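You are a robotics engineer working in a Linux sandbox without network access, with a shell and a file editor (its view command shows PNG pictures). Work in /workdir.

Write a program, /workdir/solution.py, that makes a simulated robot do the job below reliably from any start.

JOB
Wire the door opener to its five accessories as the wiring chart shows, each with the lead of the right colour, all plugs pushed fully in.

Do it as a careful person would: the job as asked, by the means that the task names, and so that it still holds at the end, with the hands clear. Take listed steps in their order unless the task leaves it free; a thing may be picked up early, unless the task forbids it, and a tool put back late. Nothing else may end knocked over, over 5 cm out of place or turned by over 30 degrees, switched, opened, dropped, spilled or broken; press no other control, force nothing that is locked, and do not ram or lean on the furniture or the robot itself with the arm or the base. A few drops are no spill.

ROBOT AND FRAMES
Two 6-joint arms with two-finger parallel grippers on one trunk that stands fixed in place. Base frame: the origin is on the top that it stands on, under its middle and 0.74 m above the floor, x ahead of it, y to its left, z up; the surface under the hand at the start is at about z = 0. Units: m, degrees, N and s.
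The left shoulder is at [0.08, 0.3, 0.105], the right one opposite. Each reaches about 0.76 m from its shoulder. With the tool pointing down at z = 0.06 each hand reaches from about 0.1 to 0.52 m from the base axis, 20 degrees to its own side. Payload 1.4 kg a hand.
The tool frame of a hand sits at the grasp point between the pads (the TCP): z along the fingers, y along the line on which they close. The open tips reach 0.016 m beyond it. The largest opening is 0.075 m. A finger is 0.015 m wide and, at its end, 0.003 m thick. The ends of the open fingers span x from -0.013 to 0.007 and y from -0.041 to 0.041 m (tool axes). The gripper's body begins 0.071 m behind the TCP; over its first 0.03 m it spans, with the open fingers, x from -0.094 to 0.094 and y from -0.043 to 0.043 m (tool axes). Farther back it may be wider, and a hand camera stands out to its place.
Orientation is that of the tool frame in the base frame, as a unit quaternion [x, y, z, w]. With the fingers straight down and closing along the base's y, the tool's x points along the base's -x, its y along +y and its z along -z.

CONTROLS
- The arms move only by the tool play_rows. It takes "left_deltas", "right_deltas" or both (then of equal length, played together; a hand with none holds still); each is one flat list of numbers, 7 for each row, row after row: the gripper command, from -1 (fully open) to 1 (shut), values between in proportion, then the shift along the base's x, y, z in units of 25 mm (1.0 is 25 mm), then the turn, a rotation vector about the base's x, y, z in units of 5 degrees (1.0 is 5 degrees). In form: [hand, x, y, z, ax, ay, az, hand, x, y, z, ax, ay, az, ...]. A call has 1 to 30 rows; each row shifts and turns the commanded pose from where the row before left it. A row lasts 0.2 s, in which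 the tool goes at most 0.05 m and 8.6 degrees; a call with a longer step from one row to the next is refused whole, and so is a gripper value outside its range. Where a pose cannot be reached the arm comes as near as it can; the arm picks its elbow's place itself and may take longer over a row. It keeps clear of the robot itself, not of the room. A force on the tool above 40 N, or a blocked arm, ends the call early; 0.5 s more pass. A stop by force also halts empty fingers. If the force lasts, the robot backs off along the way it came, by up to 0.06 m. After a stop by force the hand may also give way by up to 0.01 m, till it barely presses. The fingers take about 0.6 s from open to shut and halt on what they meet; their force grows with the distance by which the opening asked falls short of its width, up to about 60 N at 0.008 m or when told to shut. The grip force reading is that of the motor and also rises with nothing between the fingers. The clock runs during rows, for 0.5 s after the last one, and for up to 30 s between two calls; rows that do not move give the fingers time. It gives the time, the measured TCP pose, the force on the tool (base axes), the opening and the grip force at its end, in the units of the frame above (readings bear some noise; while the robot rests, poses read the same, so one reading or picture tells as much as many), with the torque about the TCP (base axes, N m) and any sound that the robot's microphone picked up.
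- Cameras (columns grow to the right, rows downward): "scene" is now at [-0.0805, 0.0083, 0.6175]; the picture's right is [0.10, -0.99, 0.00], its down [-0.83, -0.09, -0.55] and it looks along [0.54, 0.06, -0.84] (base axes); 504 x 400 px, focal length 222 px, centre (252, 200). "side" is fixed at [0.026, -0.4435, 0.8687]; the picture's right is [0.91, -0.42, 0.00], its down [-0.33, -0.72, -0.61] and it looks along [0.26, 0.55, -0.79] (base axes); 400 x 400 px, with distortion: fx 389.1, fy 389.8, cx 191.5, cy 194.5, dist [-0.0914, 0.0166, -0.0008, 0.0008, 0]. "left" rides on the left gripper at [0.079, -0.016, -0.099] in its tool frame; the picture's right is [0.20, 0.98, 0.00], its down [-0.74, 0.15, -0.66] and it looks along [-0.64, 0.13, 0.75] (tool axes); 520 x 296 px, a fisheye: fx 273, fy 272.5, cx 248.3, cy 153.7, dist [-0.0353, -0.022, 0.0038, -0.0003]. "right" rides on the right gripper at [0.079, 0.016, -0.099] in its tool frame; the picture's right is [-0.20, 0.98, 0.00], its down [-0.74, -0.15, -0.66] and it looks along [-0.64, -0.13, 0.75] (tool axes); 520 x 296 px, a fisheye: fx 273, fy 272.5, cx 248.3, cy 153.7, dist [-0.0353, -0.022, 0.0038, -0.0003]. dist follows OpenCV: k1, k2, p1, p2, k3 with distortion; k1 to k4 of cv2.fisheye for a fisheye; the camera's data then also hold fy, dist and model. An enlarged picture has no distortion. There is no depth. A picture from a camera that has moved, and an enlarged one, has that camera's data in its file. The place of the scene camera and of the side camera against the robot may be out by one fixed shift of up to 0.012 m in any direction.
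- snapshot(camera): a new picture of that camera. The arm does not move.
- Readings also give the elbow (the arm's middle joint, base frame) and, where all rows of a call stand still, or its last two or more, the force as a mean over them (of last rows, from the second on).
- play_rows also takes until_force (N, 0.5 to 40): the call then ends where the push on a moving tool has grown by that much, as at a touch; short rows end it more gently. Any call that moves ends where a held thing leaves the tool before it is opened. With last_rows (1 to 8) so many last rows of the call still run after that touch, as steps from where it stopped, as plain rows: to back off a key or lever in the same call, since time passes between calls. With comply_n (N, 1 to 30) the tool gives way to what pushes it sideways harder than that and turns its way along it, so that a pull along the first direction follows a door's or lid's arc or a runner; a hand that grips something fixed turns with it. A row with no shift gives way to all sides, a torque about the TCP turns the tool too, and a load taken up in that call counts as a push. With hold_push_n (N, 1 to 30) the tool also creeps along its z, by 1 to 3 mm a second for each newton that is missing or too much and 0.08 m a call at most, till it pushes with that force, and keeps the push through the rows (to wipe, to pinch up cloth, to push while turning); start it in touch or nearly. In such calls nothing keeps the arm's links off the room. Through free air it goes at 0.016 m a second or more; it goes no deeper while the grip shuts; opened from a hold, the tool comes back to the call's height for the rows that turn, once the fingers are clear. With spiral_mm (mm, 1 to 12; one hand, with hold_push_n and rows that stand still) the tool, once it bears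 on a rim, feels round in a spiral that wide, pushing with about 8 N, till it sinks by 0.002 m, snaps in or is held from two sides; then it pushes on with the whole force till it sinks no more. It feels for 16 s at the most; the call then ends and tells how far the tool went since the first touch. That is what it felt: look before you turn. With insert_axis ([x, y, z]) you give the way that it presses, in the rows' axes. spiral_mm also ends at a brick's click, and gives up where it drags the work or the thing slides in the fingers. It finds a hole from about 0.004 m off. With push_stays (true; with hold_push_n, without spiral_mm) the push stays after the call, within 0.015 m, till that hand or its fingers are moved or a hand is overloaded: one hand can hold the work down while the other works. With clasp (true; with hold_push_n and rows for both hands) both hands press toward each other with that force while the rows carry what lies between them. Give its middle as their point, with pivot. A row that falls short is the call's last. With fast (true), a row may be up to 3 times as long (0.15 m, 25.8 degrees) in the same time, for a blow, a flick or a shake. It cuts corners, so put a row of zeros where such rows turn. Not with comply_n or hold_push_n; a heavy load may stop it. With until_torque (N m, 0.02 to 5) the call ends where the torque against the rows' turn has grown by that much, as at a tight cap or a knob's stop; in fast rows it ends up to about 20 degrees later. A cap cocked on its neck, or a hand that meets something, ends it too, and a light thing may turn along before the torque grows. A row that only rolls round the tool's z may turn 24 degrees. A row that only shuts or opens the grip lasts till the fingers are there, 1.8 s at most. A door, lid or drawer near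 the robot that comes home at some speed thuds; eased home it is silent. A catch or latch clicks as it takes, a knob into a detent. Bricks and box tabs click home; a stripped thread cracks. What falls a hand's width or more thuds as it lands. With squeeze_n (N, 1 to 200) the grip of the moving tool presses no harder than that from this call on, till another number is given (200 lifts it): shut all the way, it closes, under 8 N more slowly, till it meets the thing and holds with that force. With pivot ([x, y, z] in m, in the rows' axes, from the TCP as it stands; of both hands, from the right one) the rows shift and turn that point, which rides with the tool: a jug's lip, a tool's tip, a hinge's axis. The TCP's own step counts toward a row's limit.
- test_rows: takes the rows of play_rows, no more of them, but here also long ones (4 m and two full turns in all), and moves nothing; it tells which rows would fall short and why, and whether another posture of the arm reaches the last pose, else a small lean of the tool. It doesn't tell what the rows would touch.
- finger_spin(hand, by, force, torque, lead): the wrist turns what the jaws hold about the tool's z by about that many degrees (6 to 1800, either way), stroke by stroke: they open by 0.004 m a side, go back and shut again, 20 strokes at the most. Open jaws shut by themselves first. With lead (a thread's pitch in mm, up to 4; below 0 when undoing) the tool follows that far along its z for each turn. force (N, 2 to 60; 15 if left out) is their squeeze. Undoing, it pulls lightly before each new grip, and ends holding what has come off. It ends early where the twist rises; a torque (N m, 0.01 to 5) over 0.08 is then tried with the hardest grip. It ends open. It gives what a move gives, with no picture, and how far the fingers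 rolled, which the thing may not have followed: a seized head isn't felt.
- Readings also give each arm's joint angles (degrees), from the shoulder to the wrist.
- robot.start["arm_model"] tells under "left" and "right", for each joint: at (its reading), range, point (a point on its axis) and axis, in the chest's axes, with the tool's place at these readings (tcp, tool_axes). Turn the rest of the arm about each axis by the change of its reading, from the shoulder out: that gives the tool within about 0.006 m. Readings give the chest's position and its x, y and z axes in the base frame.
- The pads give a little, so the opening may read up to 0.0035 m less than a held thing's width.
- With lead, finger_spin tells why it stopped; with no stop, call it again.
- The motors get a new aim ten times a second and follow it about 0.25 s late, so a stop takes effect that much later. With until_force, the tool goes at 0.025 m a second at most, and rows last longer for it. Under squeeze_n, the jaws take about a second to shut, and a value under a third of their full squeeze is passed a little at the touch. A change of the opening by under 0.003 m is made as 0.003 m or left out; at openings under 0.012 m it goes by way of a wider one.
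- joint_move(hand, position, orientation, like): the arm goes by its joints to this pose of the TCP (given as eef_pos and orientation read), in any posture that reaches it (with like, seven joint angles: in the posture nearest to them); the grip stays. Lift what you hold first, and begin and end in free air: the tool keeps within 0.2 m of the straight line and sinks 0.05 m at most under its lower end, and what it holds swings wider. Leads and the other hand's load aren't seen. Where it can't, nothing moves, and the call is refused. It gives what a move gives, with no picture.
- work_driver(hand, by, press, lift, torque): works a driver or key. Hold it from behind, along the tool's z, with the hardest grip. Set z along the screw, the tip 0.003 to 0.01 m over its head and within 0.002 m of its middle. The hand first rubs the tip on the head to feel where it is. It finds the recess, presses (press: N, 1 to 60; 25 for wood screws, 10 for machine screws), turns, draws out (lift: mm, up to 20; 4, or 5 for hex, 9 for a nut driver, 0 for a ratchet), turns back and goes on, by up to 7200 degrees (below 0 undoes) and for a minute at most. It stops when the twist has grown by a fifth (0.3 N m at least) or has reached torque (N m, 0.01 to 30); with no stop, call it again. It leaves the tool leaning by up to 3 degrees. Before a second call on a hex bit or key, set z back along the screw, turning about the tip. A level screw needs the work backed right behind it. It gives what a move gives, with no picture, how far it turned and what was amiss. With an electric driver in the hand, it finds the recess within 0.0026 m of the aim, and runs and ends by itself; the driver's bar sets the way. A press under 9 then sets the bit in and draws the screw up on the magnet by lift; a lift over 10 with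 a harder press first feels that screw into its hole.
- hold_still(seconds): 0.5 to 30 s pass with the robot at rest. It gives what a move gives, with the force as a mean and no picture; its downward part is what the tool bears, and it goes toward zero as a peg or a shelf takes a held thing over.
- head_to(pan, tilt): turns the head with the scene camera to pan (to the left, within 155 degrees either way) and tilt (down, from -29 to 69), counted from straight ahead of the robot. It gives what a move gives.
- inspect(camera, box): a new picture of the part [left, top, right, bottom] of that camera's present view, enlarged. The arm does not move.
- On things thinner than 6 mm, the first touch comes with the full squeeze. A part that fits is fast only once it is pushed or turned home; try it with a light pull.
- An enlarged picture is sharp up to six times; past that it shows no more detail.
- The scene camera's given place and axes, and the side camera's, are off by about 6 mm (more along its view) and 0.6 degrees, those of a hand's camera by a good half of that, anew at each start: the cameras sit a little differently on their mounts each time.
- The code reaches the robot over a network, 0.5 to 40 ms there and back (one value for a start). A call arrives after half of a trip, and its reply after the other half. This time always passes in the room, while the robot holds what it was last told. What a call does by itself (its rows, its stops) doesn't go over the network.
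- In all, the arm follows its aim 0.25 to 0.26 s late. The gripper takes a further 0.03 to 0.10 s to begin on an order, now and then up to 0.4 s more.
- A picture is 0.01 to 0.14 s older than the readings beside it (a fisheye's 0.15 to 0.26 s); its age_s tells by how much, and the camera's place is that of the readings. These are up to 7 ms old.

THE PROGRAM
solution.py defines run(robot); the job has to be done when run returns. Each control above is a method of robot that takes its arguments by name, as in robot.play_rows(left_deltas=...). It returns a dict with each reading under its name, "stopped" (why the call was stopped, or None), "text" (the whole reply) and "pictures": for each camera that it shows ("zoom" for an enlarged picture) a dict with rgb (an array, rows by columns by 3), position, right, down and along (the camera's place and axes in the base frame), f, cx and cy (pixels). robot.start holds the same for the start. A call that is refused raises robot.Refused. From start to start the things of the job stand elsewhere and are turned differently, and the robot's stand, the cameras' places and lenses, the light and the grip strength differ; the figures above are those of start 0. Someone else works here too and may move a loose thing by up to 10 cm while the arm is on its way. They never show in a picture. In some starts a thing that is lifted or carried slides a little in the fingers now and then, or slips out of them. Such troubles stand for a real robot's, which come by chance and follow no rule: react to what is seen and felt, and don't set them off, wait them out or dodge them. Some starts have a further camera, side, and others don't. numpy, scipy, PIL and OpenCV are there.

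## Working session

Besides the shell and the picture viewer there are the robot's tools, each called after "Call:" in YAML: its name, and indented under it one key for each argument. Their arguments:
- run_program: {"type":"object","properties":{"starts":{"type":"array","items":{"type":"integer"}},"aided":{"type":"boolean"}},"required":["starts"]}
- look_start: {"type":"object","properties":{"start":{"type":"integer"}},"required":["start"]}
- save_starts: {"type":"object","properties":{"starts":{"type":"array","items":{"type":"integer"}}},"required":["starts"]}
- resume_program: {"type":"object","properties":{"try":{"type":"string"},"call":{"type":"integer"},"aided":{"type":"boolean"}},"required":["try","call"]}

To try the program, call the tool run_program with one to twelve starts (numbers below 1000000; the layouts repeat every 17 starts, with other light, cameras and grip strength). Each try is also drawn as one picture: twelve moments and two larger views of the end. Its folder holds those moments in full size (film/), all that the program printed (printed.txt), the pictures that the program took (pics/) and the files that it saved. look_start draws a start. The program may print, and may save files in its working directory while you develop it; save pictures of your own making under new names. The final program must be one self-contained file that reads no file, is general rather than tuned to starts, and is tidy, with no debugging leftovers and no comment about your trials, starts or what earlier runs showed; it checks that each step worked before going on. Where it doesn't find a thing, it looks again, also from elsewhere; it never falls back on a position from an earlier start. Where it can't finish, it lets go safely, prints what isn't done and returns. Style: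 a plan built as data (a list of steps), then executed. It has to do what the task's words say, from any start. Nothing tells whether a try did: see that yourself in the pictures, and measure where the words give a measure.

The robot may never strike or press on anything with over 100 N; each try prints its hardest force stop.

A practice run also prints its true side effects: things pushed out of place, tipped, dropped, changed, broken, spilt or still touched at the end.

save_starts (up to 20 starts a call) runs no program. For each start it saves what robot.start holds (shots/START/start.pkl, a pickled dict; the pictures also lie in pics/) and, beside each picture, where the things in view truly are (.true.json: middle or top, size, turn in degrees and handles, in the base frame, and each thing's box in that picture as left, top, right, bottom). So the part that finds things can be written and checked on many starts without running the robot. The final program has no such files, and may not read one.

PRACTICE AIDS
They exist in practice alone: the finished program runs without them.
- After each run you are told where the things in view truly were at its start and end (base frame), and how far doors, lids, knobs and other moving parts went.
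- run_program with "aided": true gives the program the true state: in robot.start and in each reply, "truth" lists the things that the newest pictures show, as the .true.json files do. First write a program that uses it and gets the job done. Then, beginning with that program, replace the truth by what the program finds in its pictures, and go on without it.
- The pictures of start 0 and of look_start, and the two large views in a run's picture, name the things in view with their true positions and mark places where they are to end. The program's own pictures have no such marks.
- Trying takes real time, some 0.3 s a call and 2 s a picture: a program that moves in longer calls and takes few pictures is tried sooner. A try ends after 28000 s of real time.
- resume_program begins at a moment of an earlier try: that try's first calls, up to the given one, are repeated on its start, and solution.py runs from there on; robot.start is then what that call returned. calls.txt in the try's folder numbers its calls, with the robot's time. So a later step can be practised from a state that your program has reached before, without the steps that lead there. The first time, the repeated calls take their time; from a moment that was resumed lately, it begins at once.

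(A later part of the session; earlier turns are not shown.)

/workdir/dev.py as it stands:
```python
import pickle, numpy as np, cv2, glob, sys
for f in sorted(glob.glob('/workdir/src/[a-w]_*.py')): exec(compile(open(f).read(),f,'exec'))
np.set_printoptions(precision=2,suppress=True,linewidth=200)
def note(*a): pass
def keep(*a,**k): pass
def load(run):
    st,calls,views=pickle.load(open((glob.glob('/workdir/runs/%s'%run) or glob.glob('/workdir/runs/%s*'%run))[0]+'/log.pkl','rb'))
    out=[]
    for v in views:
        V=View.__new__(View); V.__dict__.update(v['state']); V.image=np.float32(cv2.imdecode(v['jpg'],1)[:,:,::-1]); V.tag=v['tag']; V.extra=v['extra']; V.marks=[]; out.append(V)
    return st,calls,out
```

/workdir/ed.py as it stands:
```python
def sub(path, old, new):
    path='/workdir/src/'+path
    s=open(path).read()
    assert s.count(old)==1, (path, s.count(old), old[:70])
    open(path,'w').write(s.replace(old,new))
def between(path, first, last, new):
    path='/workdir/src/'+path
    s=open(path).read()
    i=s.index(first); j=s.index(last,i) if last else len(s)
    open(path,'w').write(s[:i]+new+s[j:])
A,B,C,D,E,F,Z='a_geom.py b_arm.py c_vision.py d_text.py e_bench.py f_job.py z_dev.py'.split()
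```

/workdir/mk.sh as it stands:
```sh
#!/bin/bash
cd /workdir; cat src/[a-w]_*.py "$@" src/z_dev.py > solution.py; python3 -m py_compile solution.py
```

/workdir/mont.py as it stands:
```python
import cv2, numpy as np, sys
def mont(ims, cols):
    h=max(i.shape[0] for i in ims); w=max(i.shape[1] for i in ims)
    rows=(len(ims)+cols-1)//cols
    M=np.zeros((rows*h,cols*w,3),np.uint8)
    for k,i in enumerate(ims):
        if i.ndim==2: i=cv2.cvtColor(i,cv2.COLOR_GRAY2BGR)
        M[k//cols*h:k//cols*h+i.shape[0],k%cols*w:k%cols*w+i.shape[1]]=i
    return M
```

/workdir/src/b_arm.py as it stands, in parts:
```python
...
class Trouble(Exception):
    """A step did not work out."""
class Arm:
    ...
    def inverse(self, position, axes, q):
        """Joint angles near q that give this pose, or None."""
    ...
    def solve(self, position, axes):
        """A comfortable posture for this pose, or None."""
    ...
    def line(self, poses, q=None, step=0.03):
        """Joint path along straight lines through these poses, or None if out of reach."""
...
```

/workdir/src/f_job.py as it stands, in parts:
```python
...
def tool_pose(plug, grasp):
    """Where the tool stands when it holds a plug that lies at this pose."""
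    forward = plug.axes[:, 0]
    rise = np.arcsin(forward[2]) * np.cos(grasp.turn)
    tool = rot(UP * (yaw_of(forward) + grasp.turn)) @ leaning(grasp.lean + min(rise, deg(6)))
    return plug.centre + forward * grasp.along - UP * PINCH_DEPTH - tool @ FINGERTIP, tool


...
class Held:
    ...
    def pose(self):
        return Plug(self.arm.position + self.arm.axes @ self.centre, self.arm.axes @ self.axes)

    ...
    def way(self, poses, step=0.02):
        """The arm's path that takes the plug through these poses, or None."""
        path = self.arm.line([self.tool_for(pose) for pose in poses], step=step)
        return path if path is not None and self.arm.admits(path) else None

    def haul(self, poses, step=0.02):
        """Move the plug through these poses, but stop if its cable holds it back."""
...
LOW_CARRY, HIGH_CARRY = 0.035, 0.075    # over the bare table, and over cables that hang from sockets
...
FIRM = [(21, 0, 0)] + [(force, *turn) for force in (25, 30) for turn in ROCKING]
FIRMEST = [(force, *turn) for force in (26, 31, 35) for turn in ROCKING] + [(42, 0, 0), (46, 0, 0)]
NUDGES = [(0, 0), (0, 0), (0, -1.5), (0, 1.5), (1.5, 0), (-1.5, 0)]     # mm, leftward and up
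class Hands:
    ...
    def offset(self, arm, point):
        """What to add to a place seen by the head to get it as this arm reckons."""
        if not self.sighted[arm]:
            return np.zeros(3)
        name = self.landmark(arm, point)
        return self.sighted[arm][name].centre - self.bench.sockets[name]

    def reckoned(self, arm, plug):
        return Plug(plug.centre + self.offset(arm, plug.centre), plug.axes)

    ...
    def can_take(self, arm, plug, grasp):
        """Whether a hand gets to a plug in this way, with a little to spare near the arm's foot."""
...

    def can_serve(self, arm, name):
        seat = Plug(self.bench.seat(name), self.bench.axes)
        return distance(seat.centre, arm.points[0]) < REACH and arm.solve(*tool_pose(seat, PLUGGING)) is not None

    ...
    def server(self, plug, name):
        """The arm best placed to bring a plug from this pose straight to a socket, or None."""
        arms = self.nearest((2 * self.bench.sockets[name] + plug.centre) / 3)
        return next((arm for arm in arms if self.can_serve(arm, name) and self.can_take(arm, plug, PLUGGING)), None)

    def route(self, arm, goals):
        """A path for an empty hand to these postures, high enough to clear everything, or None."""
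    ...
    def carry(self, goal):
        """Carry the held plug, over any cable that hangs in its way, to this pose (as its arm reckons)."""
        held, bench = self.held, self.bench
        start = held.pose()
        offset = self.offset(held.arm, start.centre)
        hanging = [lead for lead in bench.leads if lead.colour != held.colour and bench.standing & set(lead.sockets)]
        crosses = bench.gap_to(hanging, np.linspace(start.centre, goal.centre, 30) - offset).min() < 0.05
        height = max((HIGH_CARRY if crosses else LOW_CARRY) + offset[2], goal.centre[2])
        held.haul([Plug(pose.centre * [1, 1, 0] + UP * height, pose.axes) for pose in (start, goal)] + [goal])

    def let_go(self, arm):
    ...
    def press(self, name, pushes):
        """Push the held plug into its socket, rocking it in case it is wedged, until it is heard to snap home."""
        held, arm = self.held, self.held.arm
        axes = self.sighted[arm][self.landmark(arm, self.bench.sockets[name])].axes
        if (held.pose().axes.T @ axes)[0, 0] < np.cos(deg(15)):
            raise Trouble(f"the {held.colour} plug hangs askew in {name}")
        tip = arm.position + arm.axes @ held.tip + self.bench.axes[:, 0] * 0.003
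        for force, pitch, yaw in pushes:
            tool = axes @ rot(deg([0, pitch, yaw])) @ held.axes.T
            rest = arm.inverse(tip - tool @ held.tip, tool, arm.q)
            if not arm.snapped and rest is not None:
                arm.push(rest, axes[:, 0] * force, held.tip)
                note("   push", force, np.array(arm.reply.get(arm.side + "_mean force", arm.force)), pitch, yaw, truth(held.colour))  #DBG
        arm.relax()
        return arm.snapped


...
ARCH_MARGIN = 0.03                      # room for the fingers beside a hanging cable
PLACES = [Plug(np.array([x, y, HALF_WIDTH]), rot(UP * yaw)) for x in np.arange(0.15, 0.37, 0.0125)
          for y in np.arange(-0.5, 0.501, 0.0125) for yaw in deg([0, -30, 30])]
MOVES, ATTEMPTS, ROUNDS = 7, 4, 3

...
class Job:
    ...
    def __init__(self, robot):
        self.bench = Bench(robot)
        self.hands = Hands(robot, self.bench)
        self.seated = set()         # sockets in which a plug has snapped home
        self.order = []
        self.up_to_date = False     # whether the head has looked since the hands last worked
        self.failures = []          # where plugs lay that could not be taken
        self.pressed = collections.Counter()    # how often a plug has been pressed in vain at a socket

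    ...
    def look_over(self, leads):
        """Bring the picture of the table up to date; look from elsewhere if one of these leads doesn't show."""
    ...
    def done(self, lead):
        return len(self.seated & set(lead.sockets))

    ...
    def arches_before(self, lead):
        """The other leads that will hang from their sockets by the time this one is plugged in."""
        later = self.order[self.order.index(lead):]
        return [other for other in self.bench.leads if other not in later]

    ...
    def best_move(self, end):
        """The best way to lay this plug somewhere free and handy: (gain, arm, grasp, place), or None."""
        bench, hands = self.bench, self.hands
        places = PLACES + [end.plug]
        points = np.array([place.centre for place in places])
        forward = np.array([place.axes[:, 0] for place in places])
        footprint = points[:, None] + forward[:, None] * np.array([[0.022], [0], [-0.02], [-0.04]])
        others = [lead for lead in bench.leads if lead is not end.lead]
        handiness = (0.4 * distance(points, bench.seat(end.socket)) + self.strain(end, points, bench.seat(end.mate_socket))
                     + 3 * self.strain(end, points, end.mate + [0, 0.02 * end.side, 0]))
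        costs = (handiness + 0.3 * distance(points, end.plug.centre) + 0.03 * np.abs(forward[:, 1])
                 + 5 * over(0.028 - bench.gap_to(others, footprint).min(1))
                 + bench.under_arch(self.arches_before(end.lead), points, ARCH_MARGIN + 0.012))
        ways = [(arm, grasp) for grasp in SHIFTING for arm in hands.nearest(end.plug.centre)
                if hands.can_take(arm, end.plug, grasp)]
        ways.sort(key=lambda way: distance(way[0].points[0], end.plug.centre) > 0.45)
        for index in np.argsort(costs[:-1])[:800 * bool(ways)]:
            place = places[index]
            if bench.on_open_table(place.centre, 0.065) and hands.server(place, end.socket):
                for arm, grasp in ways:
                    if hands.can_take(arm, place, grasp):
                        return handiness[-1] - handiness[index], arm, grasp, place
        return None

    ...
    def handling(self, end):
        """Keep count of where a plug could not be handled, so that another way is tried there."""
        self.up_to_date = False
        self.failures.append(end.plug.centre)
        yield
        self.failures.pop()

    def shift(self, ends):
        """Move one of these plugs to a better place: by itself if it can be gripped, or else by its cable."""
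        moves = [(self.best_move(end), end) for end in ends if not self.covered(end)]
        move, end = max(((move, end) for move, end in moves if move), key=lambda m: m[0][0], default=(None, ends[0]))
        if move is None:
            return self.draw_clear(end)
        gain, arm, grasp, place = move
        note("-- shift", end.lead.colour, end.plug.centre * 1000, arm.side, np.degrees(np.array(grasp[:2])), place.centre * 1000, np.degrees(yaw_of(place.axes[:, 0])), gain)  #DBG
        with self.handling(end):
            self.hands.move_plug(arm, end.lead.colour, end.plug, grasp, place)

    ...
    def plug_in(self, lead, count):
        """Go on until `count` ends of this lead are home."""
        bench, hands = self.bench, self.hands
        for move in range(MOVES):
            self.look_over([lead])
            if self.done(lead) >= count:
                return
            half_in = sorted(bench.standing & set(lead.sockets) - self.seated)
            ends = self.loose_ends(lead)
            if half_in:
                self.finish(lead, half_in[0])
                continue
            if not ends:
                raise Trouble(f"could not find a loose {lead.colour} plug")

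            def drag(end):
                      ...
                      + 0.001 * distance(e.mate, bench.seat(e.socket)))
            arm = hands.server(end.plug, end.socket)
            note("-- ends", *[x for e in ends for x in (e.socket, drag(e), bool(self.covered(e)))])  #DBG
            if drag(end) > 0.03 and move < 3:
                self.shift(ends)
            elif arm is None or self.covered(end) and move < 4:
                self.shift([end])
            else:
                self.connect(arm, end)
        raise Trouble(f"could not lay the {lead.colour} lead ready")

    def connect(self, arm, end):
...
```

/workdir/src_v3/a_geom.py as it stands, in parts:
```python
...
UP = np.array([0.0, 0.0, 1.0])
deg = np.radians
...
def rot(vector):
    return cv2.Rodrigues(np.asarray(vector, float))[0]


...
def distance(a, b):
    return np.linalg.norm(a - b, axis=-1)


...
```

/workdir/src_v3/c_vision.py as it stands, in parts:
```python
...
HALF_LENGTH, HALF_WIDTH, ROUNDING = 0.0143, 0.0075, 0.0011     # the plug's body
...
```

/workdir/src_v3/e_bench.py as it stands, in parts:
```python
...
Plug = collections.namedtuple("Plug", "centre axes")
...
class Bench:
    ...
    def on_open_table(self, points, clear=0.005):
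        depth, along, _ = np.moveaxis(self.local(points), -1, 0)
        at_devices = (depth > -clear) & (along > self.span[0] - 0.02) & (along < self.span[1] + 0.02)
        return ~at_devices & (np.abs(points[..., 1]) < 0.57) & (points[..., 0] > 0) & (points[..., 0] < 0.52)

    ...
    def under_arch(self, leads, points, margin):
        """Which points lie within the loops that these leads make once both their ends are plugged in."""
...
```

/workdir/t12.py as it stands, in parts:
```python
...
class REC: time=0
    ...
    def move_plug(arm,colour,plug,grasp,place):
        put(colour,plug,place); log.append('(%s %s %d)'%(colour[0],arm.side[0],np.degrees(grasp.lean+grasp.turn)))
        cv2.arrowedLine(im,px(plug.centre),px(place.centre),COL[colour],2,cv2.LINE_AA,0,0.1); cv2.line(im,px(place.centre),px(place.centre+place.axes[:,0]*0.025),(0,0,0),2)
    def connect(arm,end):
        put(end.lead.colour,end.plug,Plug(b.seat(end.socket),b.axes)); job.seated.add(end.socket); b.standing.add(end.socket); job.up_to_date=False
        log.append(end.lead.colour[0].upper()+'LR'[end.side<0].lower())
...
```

```bash
cd /workdir && python3 - <<'E'
from ed import *
sub(F,'''        for force, pitch, yaw in pushes:
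            tool = axes @ rot(deg([0, pitch, yaw])) @ held.axes.T
            rest = arm.inverse(tip - tool @ held.tip, tool, arm.q)
            if not arm.snapped and rest is not None:
''','''        for force, pitch, yaw in itertools.chain(itertools.takewhile(lambda _: not arm.snapped, pushes), [HOME]):
            tool = axes @ rot(deg([0, pitch, yaw])) @ held.axes.T
            rest = arm.inverse(tip - tool @ held.tip, tool, arm.q)
            if rest is not None:
''')
sub(F,'''FIRMEST = [(force''','''HOME = (26, 0, 0)                       # after the snap, down to the stop
FIRMEST = [(force''')
sub(F,'''    def can_serve(self, arm, name):''','''    def can_move(self, arm, plug, grasp, place):
        """Whether a hand that gets to a plug in this way can also carry it to that place."""
        if not self.can_take(arm, place, grasp):
            return False
        ends = [tool_pose(self.reckoned(arm, pose), grasp) for pose in (plug, place)]
        path = arm.line([(position + UP * LOW_CARRY, tool) for position, tool in ends], arm.solve(*ends[0]))
        return path is not None and min(map(arm.margin, path)) > deg(4) and self.route(arm, path) is not None

    def can_serve(self, arm, name):''')
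sub(F,'''        height = max((HIGH_CARRY if crosses else LOW_CARRY) + offset[2], goal.centre[2])
        held.haul([Plug(pose.centre * [1, 1, 0] + UP * height, pose.axes) for pose in (start, goal)] + [goal])
''','''        for height in np.linspace(HIGH_CARRY, LOW_CARRY, 3) if crosses else [LOW_CARRY]:
            level = UP * max(height + offset[2], goal.centre[2])
            poses = [Plug(pose.centre * [1, 1, 0] + level, pose.axes) for pose in (start, goal)] + [goal]
            if held.way(poses):
                break
        held.haul(poses)
''')
sub(F,'''PLACES = [Plug(np.array([x, y, HALF_WIDTH]), rot(UP * yaw)) for x in np.arange(0.15, 0.37, 0.0125)
          for y in np.arange(-0.5, 0.501, 0.0125) for yaw in deg([0, -30, 30])]
''','''SPRING = deg(40)                        # how far its cable may turn a plug outward once it is let go
PLACES = np.array(list(itertools.product(np.arange(0.15, 0.37, 0.0125), np.arange(-0.5, 0.501, 0.0125), [HALF_WIDTH])))
''')
sub(F,'''        places = PLACES + [end.plug]
''','''        places = [Plug(point, axes) for axes in (np.eye(3), rot(UP * deg(25) * end.side)) for point in PLACES]
        places.append(end.plug)
''')
sub(F,'''                 + bench.under_arch(self.arches_before(end.lead), points, ARCH_MARGIN + 0.012))
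''','''                 + bench.under_arch(self.arches_before(end.lead), points, ARCH_MARGIN + 0.012)
                 + sum(0.1 * (distance(points, tried) < 0.03) for tried in self.laid[end.socket]))
''')
sub(F,'''            place = places[index]
            if bench.on_open_table(place.centre, 0.065) and hands.server(place, end.socket):
                for arm, grasp in ways:
                    if hands.can_take(arm, place, grasp):
''','''            place = places[index]
            sprung = Plug(place.centre, rot(UP * SPRING * end.side))
            if bench.on_open_table(place.centre, 0.065) and all(hands.server(p, end.socket) for p in (place, sprung)):
                for arm, grasp in ways:
                    if hands.can_move(arm, end.plug, grasp, place):
''')
sub(F,'''        with self.handling(end):
            self.hands.move_plug(''','''        self.laid[end.socket].append(place.centre)
        with self.handling(end):
            self.hands.move_plug(''')
sub(F,'''        self.pressed = collections.Counter()''','''        self.laid = collections.defaultdict(list)   # socket: where its plug has been laid down so far
        self.pressed = collections.Counter()''')
sub(F,'''        for move in range(MOVES):
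            self.look_over([lead])
            if self.done(lead) >= count:
                return
''','''        for move in itertools.count():
            self.look_over([lead])
            if self.done(lead) >= count:
                return
            if move == MOVES:
                raise Trouble(f"could not lay the {lead.colour} lead ready")
''')
sub(F,'''                self.connect(arm, end)
        raise Trouble(f"could not lay the {lead.colour} lead ready")
''','''                self.connect(arm, end)
''')
E
./mk.sh && python3 t12.py 0 1 2 3 4 5 6 7 8 9 10 12 14 2>&1 | tail -30
```

```text
0 DRAG270 (p l 29) Rr Rl Or Ol Pl Pr (y l 29) Wr Wl Yr Yl [] 3s
1 (y l 29) Wr Wl (p r 29) Rr Rl (o r 29) Or Ol Pl Pr Yr Yl [] 4s
2 (y l 29) (w l 29) Wl Wr Yr Yl (o r 29) Pl Pr Rl Rr Or Ol [] 3s
3 (p r 29) Rr Rl Or Ol Pl Pr (w l 29) Wl Wr Yr Yl [] 2s
4 Rr Rl (o r 3) Or Ol (p l 29) (p l 29) Pl Pr (y l 29) (y l 29) (w l 29) Wl Wr Yr Yl [] 6s
5 Or (o r 14) Ol (r r 29) (p r 29) Pl Pr (y l 29) (w l 29) (w l 14) Wl Wr Yr Yl Rl Rr [] 4s
6 Rl Rr (p l 29) (p l 29) (p r 29) Pl Pr Yr Yl (w l 14) Wl Wr Or (o r 14) Ol [] 10s
7 (y l 29) Wr (w l 29) Wl (p r 29) Rr Rl Or Ol Pl Pr Yr Yl [] 3s
8 (y r 29) Rl (r r 29) Rr (p r 29) (p l 29) (p r 29) Pl Pr (y l 29) (w l 29) (w l 14) Wl Wr Yr Yl Or Ol [] 6s
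9 (y l 29) (w l 29) Wl Wr (p r 29) Rl Rr Pl Pr Yr Yl Or Ol [] 2s
10 Rr Rl (p l 29) (p l 29) (p l 29) Pl [draw purple] Pr (y l 29) (w l 29) (w l 29) Wr Wl Yr Yl Or (o r 3) Ol [] 9s
12 (y l 29) (w l 3) Wl Wr (p r 29) Rr Rl Pl Pr Yr Yl (o r 14) Or Ol [] 3s
14 (y l 29) (w l 29) (w l 29) Wl Wr [draw red] Or Ol (p r 29) Pl Pr Yr Yl (r r 14) Rr Rl [] 5s
```

View /workdir/v/a.png

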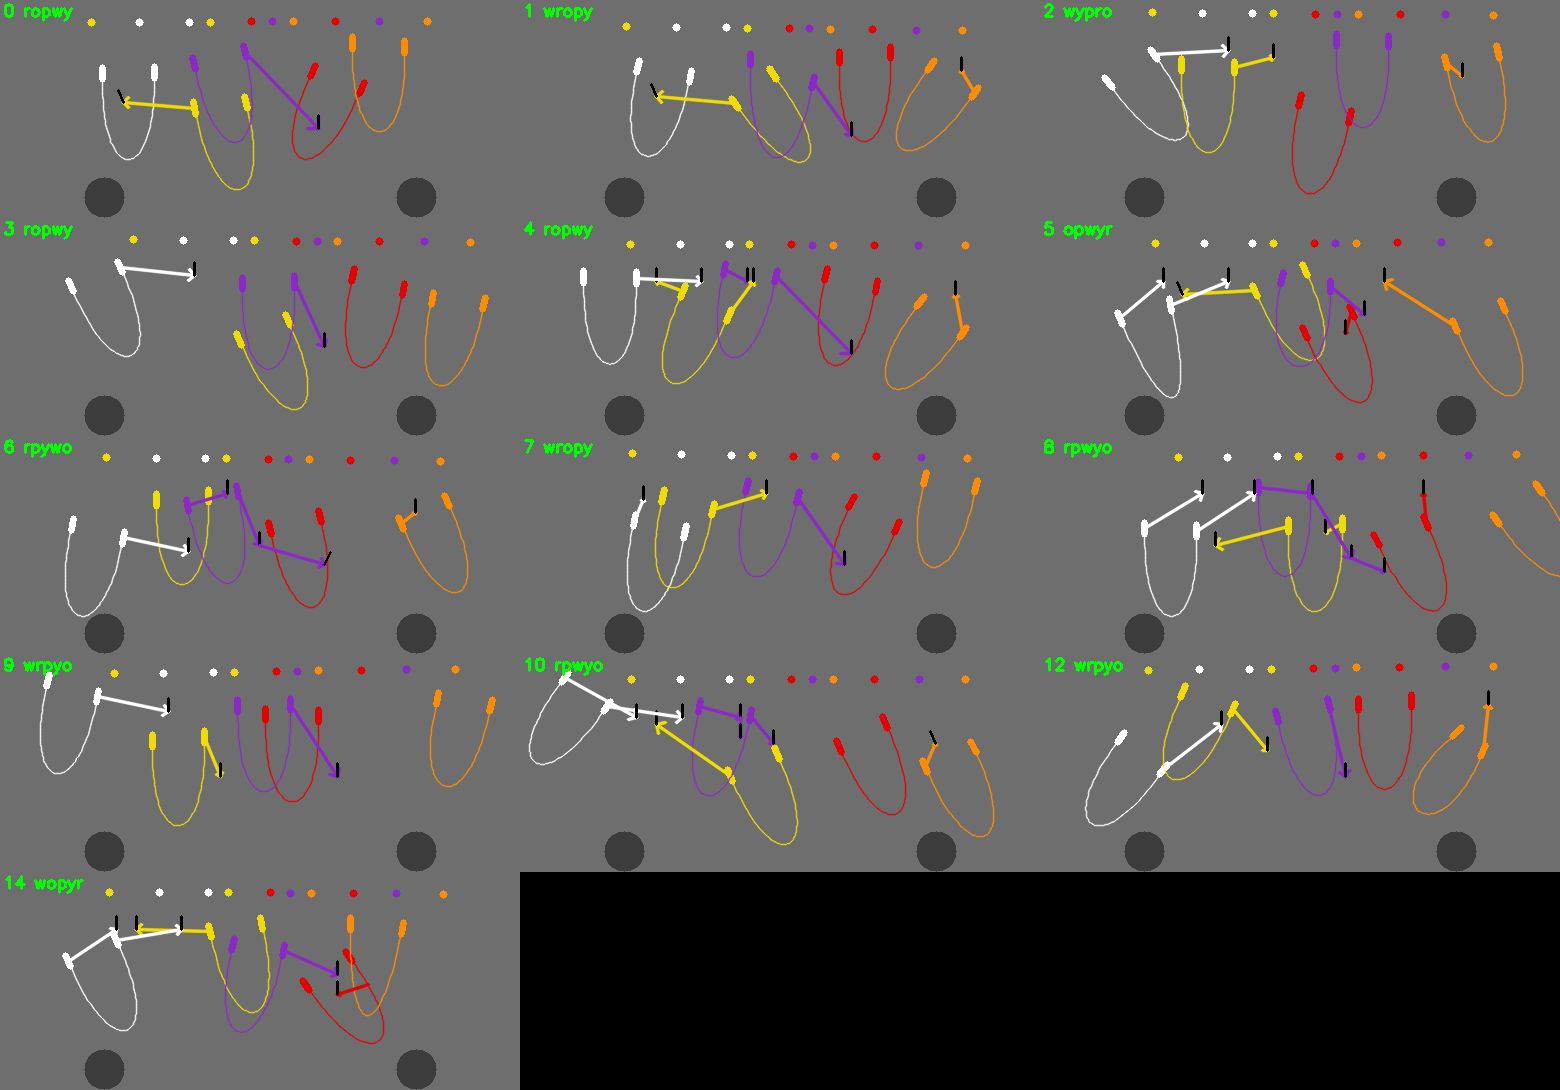

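```bash
cd /workdir && ls && wc -l src/*.py solution.py && cat mk.sh && cat src/a_geom.py
```

```text
__pycache__
an1.py
an10.py
an2.py
an3.py
an4.py
an5.py
an6.py
an7.py
an8.py
an9.py
dev.py
e1.py
e10.py
e11.py
e12.py
e13.py
e2.py
e3.py
e4.py
e5.py
e6.py
e7.py
e8.py
e9.py
ed.py
kin.py
lagd.py
lg.py
lib0.py
maps.py
mk.sh
mont.py
nv.py
ov.py
p1.py
p2.py
p3.py
p4.py
pics
plug0.py
runs
shots
show.py
solution.py
src
src_v1
src_v2
src_v3
start0
sv.py
t1.py
t10.py
t11.py
t12.py
t13.py
t14.py
t2.py
t3.py
t4.py
t5.py
t6.py
t7.py
t8.py
t9.py
tx.py
v
vis0.py
   122 src/a_geom.py
   267 src/b_arm.py
   289 src/c_vision.py
   106 src/d_text.py
   207 src/e_bench.py
   848 src/f_job.py
    60 src/x1.py
    83 src/x2.py
   103 src/x3.py
    22 src/x4.py
    22 src/x5.py
    18 src/x6.py
    35 src/x7.py
    41 src/z_dev.py
  1880 solution.py
  4103 total
#!/bin/bash
cd /workdir; cat src/[a-w]_*.py "$@" src/z_dev.py > solution.py; python3 -m py_compile solution.py
import collections
import contextlib
import functools
import itertools

import cv2
import numpy as np
from scipy.optimize import linear_sum_assignment
from scipy.spatial.transform import Rotation

UP = np.array([0.0, 0.0, 1.0])
deg = np.radians


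# ---------------------------------------------------------------- geometry

def rot(vector):
    return cv2.Rodrigues(np.asarray(vector, float))[0]


def rotvec(matrix):
    return Rotation.from_matrix(matrix).as_rotvec()


def unit(v):
    return v / np.linalg.norm(v, axis=-1, keepdims=True)


def distance(a, b):
    return np.linalg.norm(a - b, axis=-1)


def over(x):
    return np.maximum(x, 0)


def heading(yaw):
    return np.array([np.cos(yaw), np.sin(yaw), 0.0])


def yaw_of(v):
    return np.arctan2(v[1], v[0])


def wrap(angle):
    return (angle + np.pi) % (2 * np.pi) - np.pi


def leaning(lean):
    """Tool axes with the fingers pointing down and, by `lean`, along +x."""
    return rot([0, -lean, 0]) @ np.diag([-1.0, 1.0, -1.0])


def sample(image, uv):
    """Bilinear samples of an image at the pixels uv (any shape, last axis 2)."""
    flat = np.float32(uv).reshape(-1, np.atleast_2d(uv).shape[-2], 2)
    values = cv2.remap(image, flat, None, cv2.INTER_LINEAR, borderMode=cv2.BORDER_REPLICATE)
    return values.reshape(uv.shape[:-1] + image.shape[2:])


class View:
    """A picture with its camera, placed at (position, axes) if these are given."""

    def __init__(self, picture, position=None, axes=None):
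        self.image = picture["rgb"].astype(np.float32)
        self.size = np.array(self.image.shape[1::-1])
        given = np.array([picture["right"], picture["down"], picture["along"]]).T
        self.position = np.array(picture["position"] if position is None else position, float)
        self.axes = Rotation.from_matrix(given).as_matrix() if axes is None else axes
        self.focal = np.array([picture["f"], picture.get("fy", picture["f"])])
        self.centre = np.array([picture["cx"], picture["cy"]]) - 0.5
        self.fisheye = np.array(picture["dist"]) if picture.get("model") == "fisheye" else None

    def _bend(self, angle):
        return np.polyval(np.r_[self.fisheye[::-1], 1.0], angle * angle)

    def project(self, points):
        v = (np.asarray(points) - self.position) @ self.axes
        if self.fisheye is None:
            return v[..., :2] / np.maximum(v[..., 2:], 1e-4) * self.focal + self.centre
        r = np.linalg.norm(v[..., :2], axis=-1, keepdims=True) + 1e-12
        angle = np.minimum(np.arctan2(r, v[..., 2:]), 1.5)
        return v[..., :2] / r * angle * self._bend(angle) * self.focal + self.centre

    def rays(self, uv):
        m = (np.asarray(uv, float) - self.centre) / self.focal
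        if self.fisheye is None:
            return unit(np.concatenate([m, np.ones_like(m[..., :1])], -1)) @ self.axes.T
        r = np.linalg.norm(m, axis=-1, keepdims=True) + 1e-12
        angle = r
        for _ in range(12):
            angle = r / self._bend(angle)
        return np.concatenate([m / r * np.sin(angle), np.cos(angle)], -1) @ self.axes.T

    def hit(self, uv, point, normal=UP):
        """Where the rays through these pixels meet a plane."""
        rays = self.rays(uv)
        return self.position + rays * (((point - self.position) @ normal) / (rays @ normal))[..., None]

    def inside(self, uv, margin=0):
        return np.all((uv >= margin) & (uv <= self.size - 1 - margin), axis=-1)

    def pixels_per_m(self, point):
        return self.focal[0] / np.linalg.norm(point - self.position)


def covered(view, solids, margin=0.0005):
    """A test for which points fall, in this view, on the picture of these convex solids."""
    mask = np.zeros(view.image.shape[:2], np.uint8)
    for solid in solids:
        cv2.fillConvexPoly(mask, np.int32(cv2.convexHull(np.float32(view.project(solid)))), 1)
    width = int(2 * margin * view.pixels_per_m(solids[0][0])) | 1
    mask = cv2.dilate(mask, np.ones((width, width)))
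    return lambda points: sample(mask, view.project(points)) > 0


def flatten(view, origin, axes, across, up, pixel):
    """A square-on picture of the plane through origin (axes: into it, leftward, up), as read from the front."""
    u, v = np.meshgrid(np.arange(across[1], across[0], -pixel), np.arange(up[1], up[0], -pixel))
    points = origin + u[..., None] * axes[:, 1] + v[..., None] * axes[:, 2]
    image = cv2.GaussianBlur(view.image, (0, 0), max(0.3, 0.4 * pixel * view.pixels_per_m(origin)))
    return sample(image, view.project(points)), points
```

```bash
cd /workdir && cat src/b_arm.py
```

```text
# ---------------------------------------------------------------- arms

JOINTS = [0, 1, 3, 4, 5, 6]
STIFFNESS = np.array([80.0, 80.0, 80.0, 10.0, 10.0, 10.0])    # N m / rad
FRICTION_LAG = deg([0.35, 0.9, 0.85, 0.62, 0.38, 0.43])        # how far a joint trails its aim
WRIST_TORQUE = 4.8                                             # N m that the wrist can bear
FULL_OPENING = 0.075
FINGERTIP = np.array([0.0058, 0.0, 0.016])                     # the fingers' ends, in the tool frame
FINGER = np.array([[[6, 0, 16], [4, 3, 16], [-13, 0, 8], [7, 0.7, -8], [-23, 0, -8], [4, 8, -8]],
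                   [[7, 4, -50], [-48, 3, -50], [4, 28, -50], [7, 0.7, -8], [-23, 0, -8], [4, 8, -8]]]) / 1000
FOLDED = deg([-62, 156])                                       # shoulder and elbow, before the arm meets itself
RAISED = deg([0, 15, 75, 65, 90, 0])
PARKED = deg([-85, 15, 75, 60, 90, 0])


class Trouble(Exception):
    """A step did not work out."""


class Arm:
    """One arm, steered joint by joint so that friction and sag can be made up for."""

    def __init__(self, robot, side):
        self.robot, self.side = robot, side
        start = robot.start
        model = start["arm_model"][side]
        chest = np.array(start["chest position"])
        self.zero = deg(np.array(model["at"])[JOINTS])
        self.limits = deg(np.array(model["range"])[JOINTS])
        self.points = np.array(model["point"])[JOINTS] + chest
        self.joint_axes = unit(np.array(model["axis"])[JOINTS])
        self.tcp0 = np.array(model["tcp"]) + chest
        self.axes0 = Rotation.from_matrix(np.array(model["tool_axes"]).T).as_matrix()
        self.lens = View(start["pictures"][side])
        self.camera_at = self.axes0.T @ (self.lens.position - self.tcp0)
        self.camera_axes = self.axes0.T @ self.lens.axes
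        self.outward = 1.0 if side == "left" else -1.0
        self.peek = np.array([-0.026, -0.005 * self.outward, -0.004])   # a pin here leaves its socket in view
        self.tint = np.ones(3)
        self.grip = -1.0
        self.snapped = False
        self.read(start)
        self.aim = self.q.copy()
        self.lag = np.array([-FRICTION_LAG, FRICTION_LAG])

    @property
    def parked(self):
        return np.abs(self.q - PARKED).max() < deg(8)

    def forward(self, q):
        """Tool position, tool axes and Jacobian at these joint angles."""
        turn, shift, axes, points = np.eye(3), np.zeros(3), [], []
        for point, axis, angle in zip(self.points, self.joint_axes, q - self.zero):
            axes.append(turn @ axis)
            points.append(turn @ point + shift)
            step = rot(axis * angle)
            shift = shift + turn @ (point - step @ point)
            turn = turn @ step
        tcp = turn @ self.tcp0 + shift
        axes = np.array(axes)
        return tcp, turn @ self.axes0, np.vstack([np.cross(axes, tcp - np.array(points)).T, axes.T])

    def inverse(self, position, axes, q):
        """Joint angles near q that give this pose, or None."""
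        q = q.copy()
        for _ in range(40):
            p, r, jacobian = self.forward(q)
            error = np.r_[position - p, rotvec(axes @ r.T)]
            if np.abs(error).max() < 1e-6:
                return q
            step = np.linalg.solve(jacobian.T @ jacobian + 1e-5 * np.eye(6), jacobian.T @ error)
            q += step * min(1.0, 0.35 / np.abs(step).max())
        return None

    def solve(self, position, axes):
        """A comfortable posture for this pose, or None."""
        wrist = position - 0.2 * axes[:, 2] - self.points[0]
        q = self.inverse(position, axes, np.r_[-self.outward * yaw_of(wrist), deg([10, 110, 40, 90, 0])])
        if q is None:
            return None
        q[5] = wrap(q[5])
        return q if self.margin(q) > deg(5) else None

    def margin(self, q):
        """The least angle by which a joint could still turn on."""
        return min((q - self.limits[:, 0]).min(), (self.limits[:, 1] - q).min(),
                   q[1] - FOLDED[0] + deg(5), FOLDED[1] + deg(5) - q[2], q[2] - deg(30))

    def raised(self, q, height):
        """The posture straight above this one. Near the arm's foot, and far out, the hand has to swing for it."""
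        position, axes, _ = self.forward(q)
        rise = UP * over(height - position[2])
        options = (self.inverse(position + rise, rot(np.cross(UP, axes[:, 2]) * share) @ axes, q)
                   for share in (0, 0.35, 0.7, 1.0, 1.5))
        options = itertools.chain(options, [self.shifted(q, rise)])
        return next((above for above in options if above is not None and self.margin(above) > deg(4)), q)

    def shifted(self, q, shift, point=np.zeros(3)):
        """Joint angles that shift a point of the tool while the slack wrist joints stay put."""
        q = q.copy()
        p, r, _ = self.forward(q)
        goal = p + r @ point + shift
        for _ in range(6):
            p, r, jacobian = self.forward(q)
            lever = jacobian[:3, :3] + np.cross(jacobian[3:, :3].T, r @ point).T
            q[:3] += np.linalg.solve(lever, goal - p - r @ point)
        return q

    def read(self, reply):
        q = deg(np.array(reply[self.side + "_joint angles"])[JOINTS])
        p, _, jacobian = self.forward(q)
        gain = jacobian[:3].T @ np.linalg.inv(jacobian[:3] @ jacobian[:3].T + 0.003 * np.eye(3))
        self.q = q + gain @ (np.array(reply[self.side + "_eef_pos"]) - p)
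        self.position, self.axes, self.jacobian = self.forward(self.q)
        self.gap = reply[self.side + "_finger_gap"]
        self.snapped |= "snap" in reply.get("text", "")
        self.force = np.array(reply[self.side + "_ft_force"])  #DBG
        self.reply = reply  #DBG

    def steps(self, aims):
        """The shifts and turns, in the units of the rows, that lead through these joint aims."""
        poses = [self.forward(q)[:2] for q in [self.aim, *aims]]
        return [np.r_[(p1 - p0) / 0.025, rotvec(r1 @ r0.T) / deg(5)] for (p0, r0), (p1, r1) in zip(poses, poses[1:])]

    def order(self, steps):
        return {self.side + "_deltas": [float(x) for step in steps for x in (self.grip, *step)]}

    def admits(self, path):
        """Whether the arm would get along this joint path without meeting itself. Nothing moves."""
        picked = np.array(path)[np.unique(np.linspace(0, len(path) - 1, 30).round().astype(int))]
        return "would fall short" not in self.robot.test_rows(**self.order(self.steps(picked)))["text"]

    def play(self, aims, still=1):
        """Run through these joint aims, one row each. False if the arm was stopped."""
        rows = []
        for step in self.steps(aims):
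            parts = int(max(np.linalg.norm(step[:3]) / 1.9, np.linalg.norm(step[3:]) / 1.65)) + 1
            rows += [step / parts] * parts
        rows += [np.zeros(6)] * still
        for first in range(0, len(rows), 30):
            reply = self.robot.play_rows(**self.order(rows[first:first + 30]))
            self.read(reply)
            if reply["stopped"] or "out of reach" in reply["text"]:
                note("STOP", self.side, reply["stopped"], self.position * 1000, self.force, "out of reach" in reply["text"])  #DBG
                self.aim = self.q.copy()
                return False
        if len(aims):
            self.aim = aims[-1].copy()
        return True

    def jump(self, q):
        """Go to a posture by an absolute order, so that the aim is known exactly from here on."""
        position, axes, _ = self.forward(q)
        like = np.insert(np.degrees(q), 2, 0.0)
        with contextlib.suppress(self.robot.Refused):
            self.read(self.robot.joint_move(hand=self.side, position=position.tolist(), like=like.tolist(),
                                            orientation=Rotation.from_matrix(axes).as_quat().tolist()))
            self.aim = q.copy()
            self.lag = np.array([-FRICTION_LAG, FRICTION_LAG])
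            note("jump", np.degrees(self.q - q))  #DBG

    def follow(self, path, still=1):
        """Move along a path of joint angles, leading each joint by its friction lag."""
        start, lead, anchor, aims = self.q.copy(), self.aim - self.q, self.q.copy(), []
        way = np.zeros(6, int)
        for q in path:
            moves = np.abs(q - anchor) > deg(0.04)
            way = np.where(moves, np.sign(q - anchor), way).astype(int)
            anchor = np.where(moves, q, anchor)
            lead = np.where(way > 0, self.lag[1], np.where(way < 0, self.lag[0], lead))
            aims.append(anchor + lead)
        if not self.play(aims, still):
            return False
        for joint in np.nonzero(way)[0]:
            end = int(way[joint] > 0)
            change = np.clip(self.aim[joint] - self.q[joint] - self.lag[end, joint], -deg(0.4), deg(0.4))
            self.lag[end, joint] += 0.7 * change
            if abs(self.q[joint] - start[joint]) > deg(2):
                self.lag[1 - end, joint] += 0.35 * change
        self.lag = np.clip(self.lag, [-3 * FRICTION_LAG, -FRICTION_LAG], [FRICTION_LAG, 3 * FRICTION_LAG])
        return True

    def between(self, postures, step):
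        """Joint path through these postures, in rows of about `step` metres."""
        path = []
        for q0, q1 in zip([self.q] + postures, postures):
            (p0, r0, _), (p1, r1, _) = self.forward(q0), self.forward(q1)
            turn = max(np.abs(q1 - q0).max(), np.linalg.norm(rotvec(r1 @ r0.T)))
            rows = int(max(np.linalg.norm(p1 - p0) / step, turn / deg(6))) + 1
            path += list(np.linspace(q0, q1, rows + 1)[1:])
        return path

    def move(self, path, still=2):
        within_limits = path is not None and min(map(self.margin, path)) > min(self.margin(self.q), 0) - deg(1)
        if not (within_limits and self.follow(path, still)):
            raise Trouble(f"the {self.side} arm could not make its move")

    def shift(self, shift, point=np.zeros(3), tolerance=0.0005, tries=3):
        """Shift a point of the tool by a small, exact amount."""
        goal = self.position + self.axes @ point + shift
        for _ in range(tries):
            self.move(self.between([self.shifted(self.q, shift, point)], 0.008), 1)
            shift = goal - self.position - self.axes @ point
            note("   shift left", shift * 1000)  #DBG
            if np.linalg.norm(shift) < tolerance:
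                break

    def line(self, poses, q=None, step=0.03):
        """Joint path along straight lines through these poses, or None if out of reach."""
        q = self.q if q is None else q
        p0, r0, _ = self.forward(q)
        path = []
        for p1, r1 in poses:
            turn = rotvec(r1 @ r0.T)
            rows = int(max(np.linalg.norm(p1 - p0) / step, np.linalg.norm(turn) / deg(7))) + 1
            for t in np.arange(1, rows + 1) / rows:
                q = self.inverse(p0 + (p1 - p0) * t, rot(turn * t) @ r0, q)
                if q is None or self.margin(q) < deg(2):
                    return None
                path.append(q)
            p0, r0 = p1, r1
        return path

    def push(self, rest, force, point):
        """Press a point of the tool with this force, by winding the soft joints up from the posture `rest`.

        Where the wrist would be overtaxed, a downward part takes the load off it."""
        _, axes, jacobian = self.forward(rest)
        lever = jacobian[:3] + np.cross(jacobian[3:].T, axes @ point).T
        excess = over(abs(lever[:, 3] @ force) - WRIST_TORQUE)
        force = force - UP * min(excess / abs(lever[2, 3]), 0.5 * np.linalg.norm(force))
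        self.play(np.linspace(self.aim, rest + lever.T @ force / STIFFNESS, 4)[1:], 2)

    def holds_fast(self):
        """A light tug with the wrist: does what the fingers hold stay where it is?"""
        before = self.q.copy()
        self.play([before + deg([0, 0, 0, 2.5, 0, 0])], 2)
        moved = self.q[3] - before[3]
        note("   tug", np.degrees(self.q - before))  #DBG
        self.play([before], 0)
        return moved < deg(1.3)

    def relax(self):
        """Stop pressing."""
        self.play(np.linspace(self.aim, self.q, 5)[1:], 1)
        self.play([self.q], 1)

    def fingers(self, gap, rows=3):
        """Ask for this opening; with no rows it is taken up during the next move."""
        self.grip = float(np.clip(1 - 2 * gap / FULL_OPENING, -1, 1))
        self.play([], rows)

    def finger_solids(self):
        return [self.position + (piece + [0, self.gap / 2, 0]) * [1, side, 1] @ self.axes.T
                for piece in FINGER for side in (-1, 1)]

    def look(self, points, half):
        """The hand camera's view of `half` metres around these points, in the arm's own reckoning."""
        lens, points = self.lens, np.atleast_2d(points)
        lens.position, lens.axes = self.position + self.axes @ self.camera_at, self.axes @ self.camera_axes
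        uv = lens.project(points)
        reach = np.clip(np.ptp(uv, axis=0).max() / 2 + half * lens.pixels_per_m(points[0]), 44, 147)
        uv = np.clip((uv.min(0) + uv.max(0)) / 2, reach, lens.size - reach)
        reply = self.robot.inspect(camera=self.side, box=[int(round(x)) for x in np.r_[uv - reach, uv + reach]])
        self.snapped |= "snap" in reply["text"]
        return View(reply["pictures"]["zoom"], lens.position, lens.axes)
```

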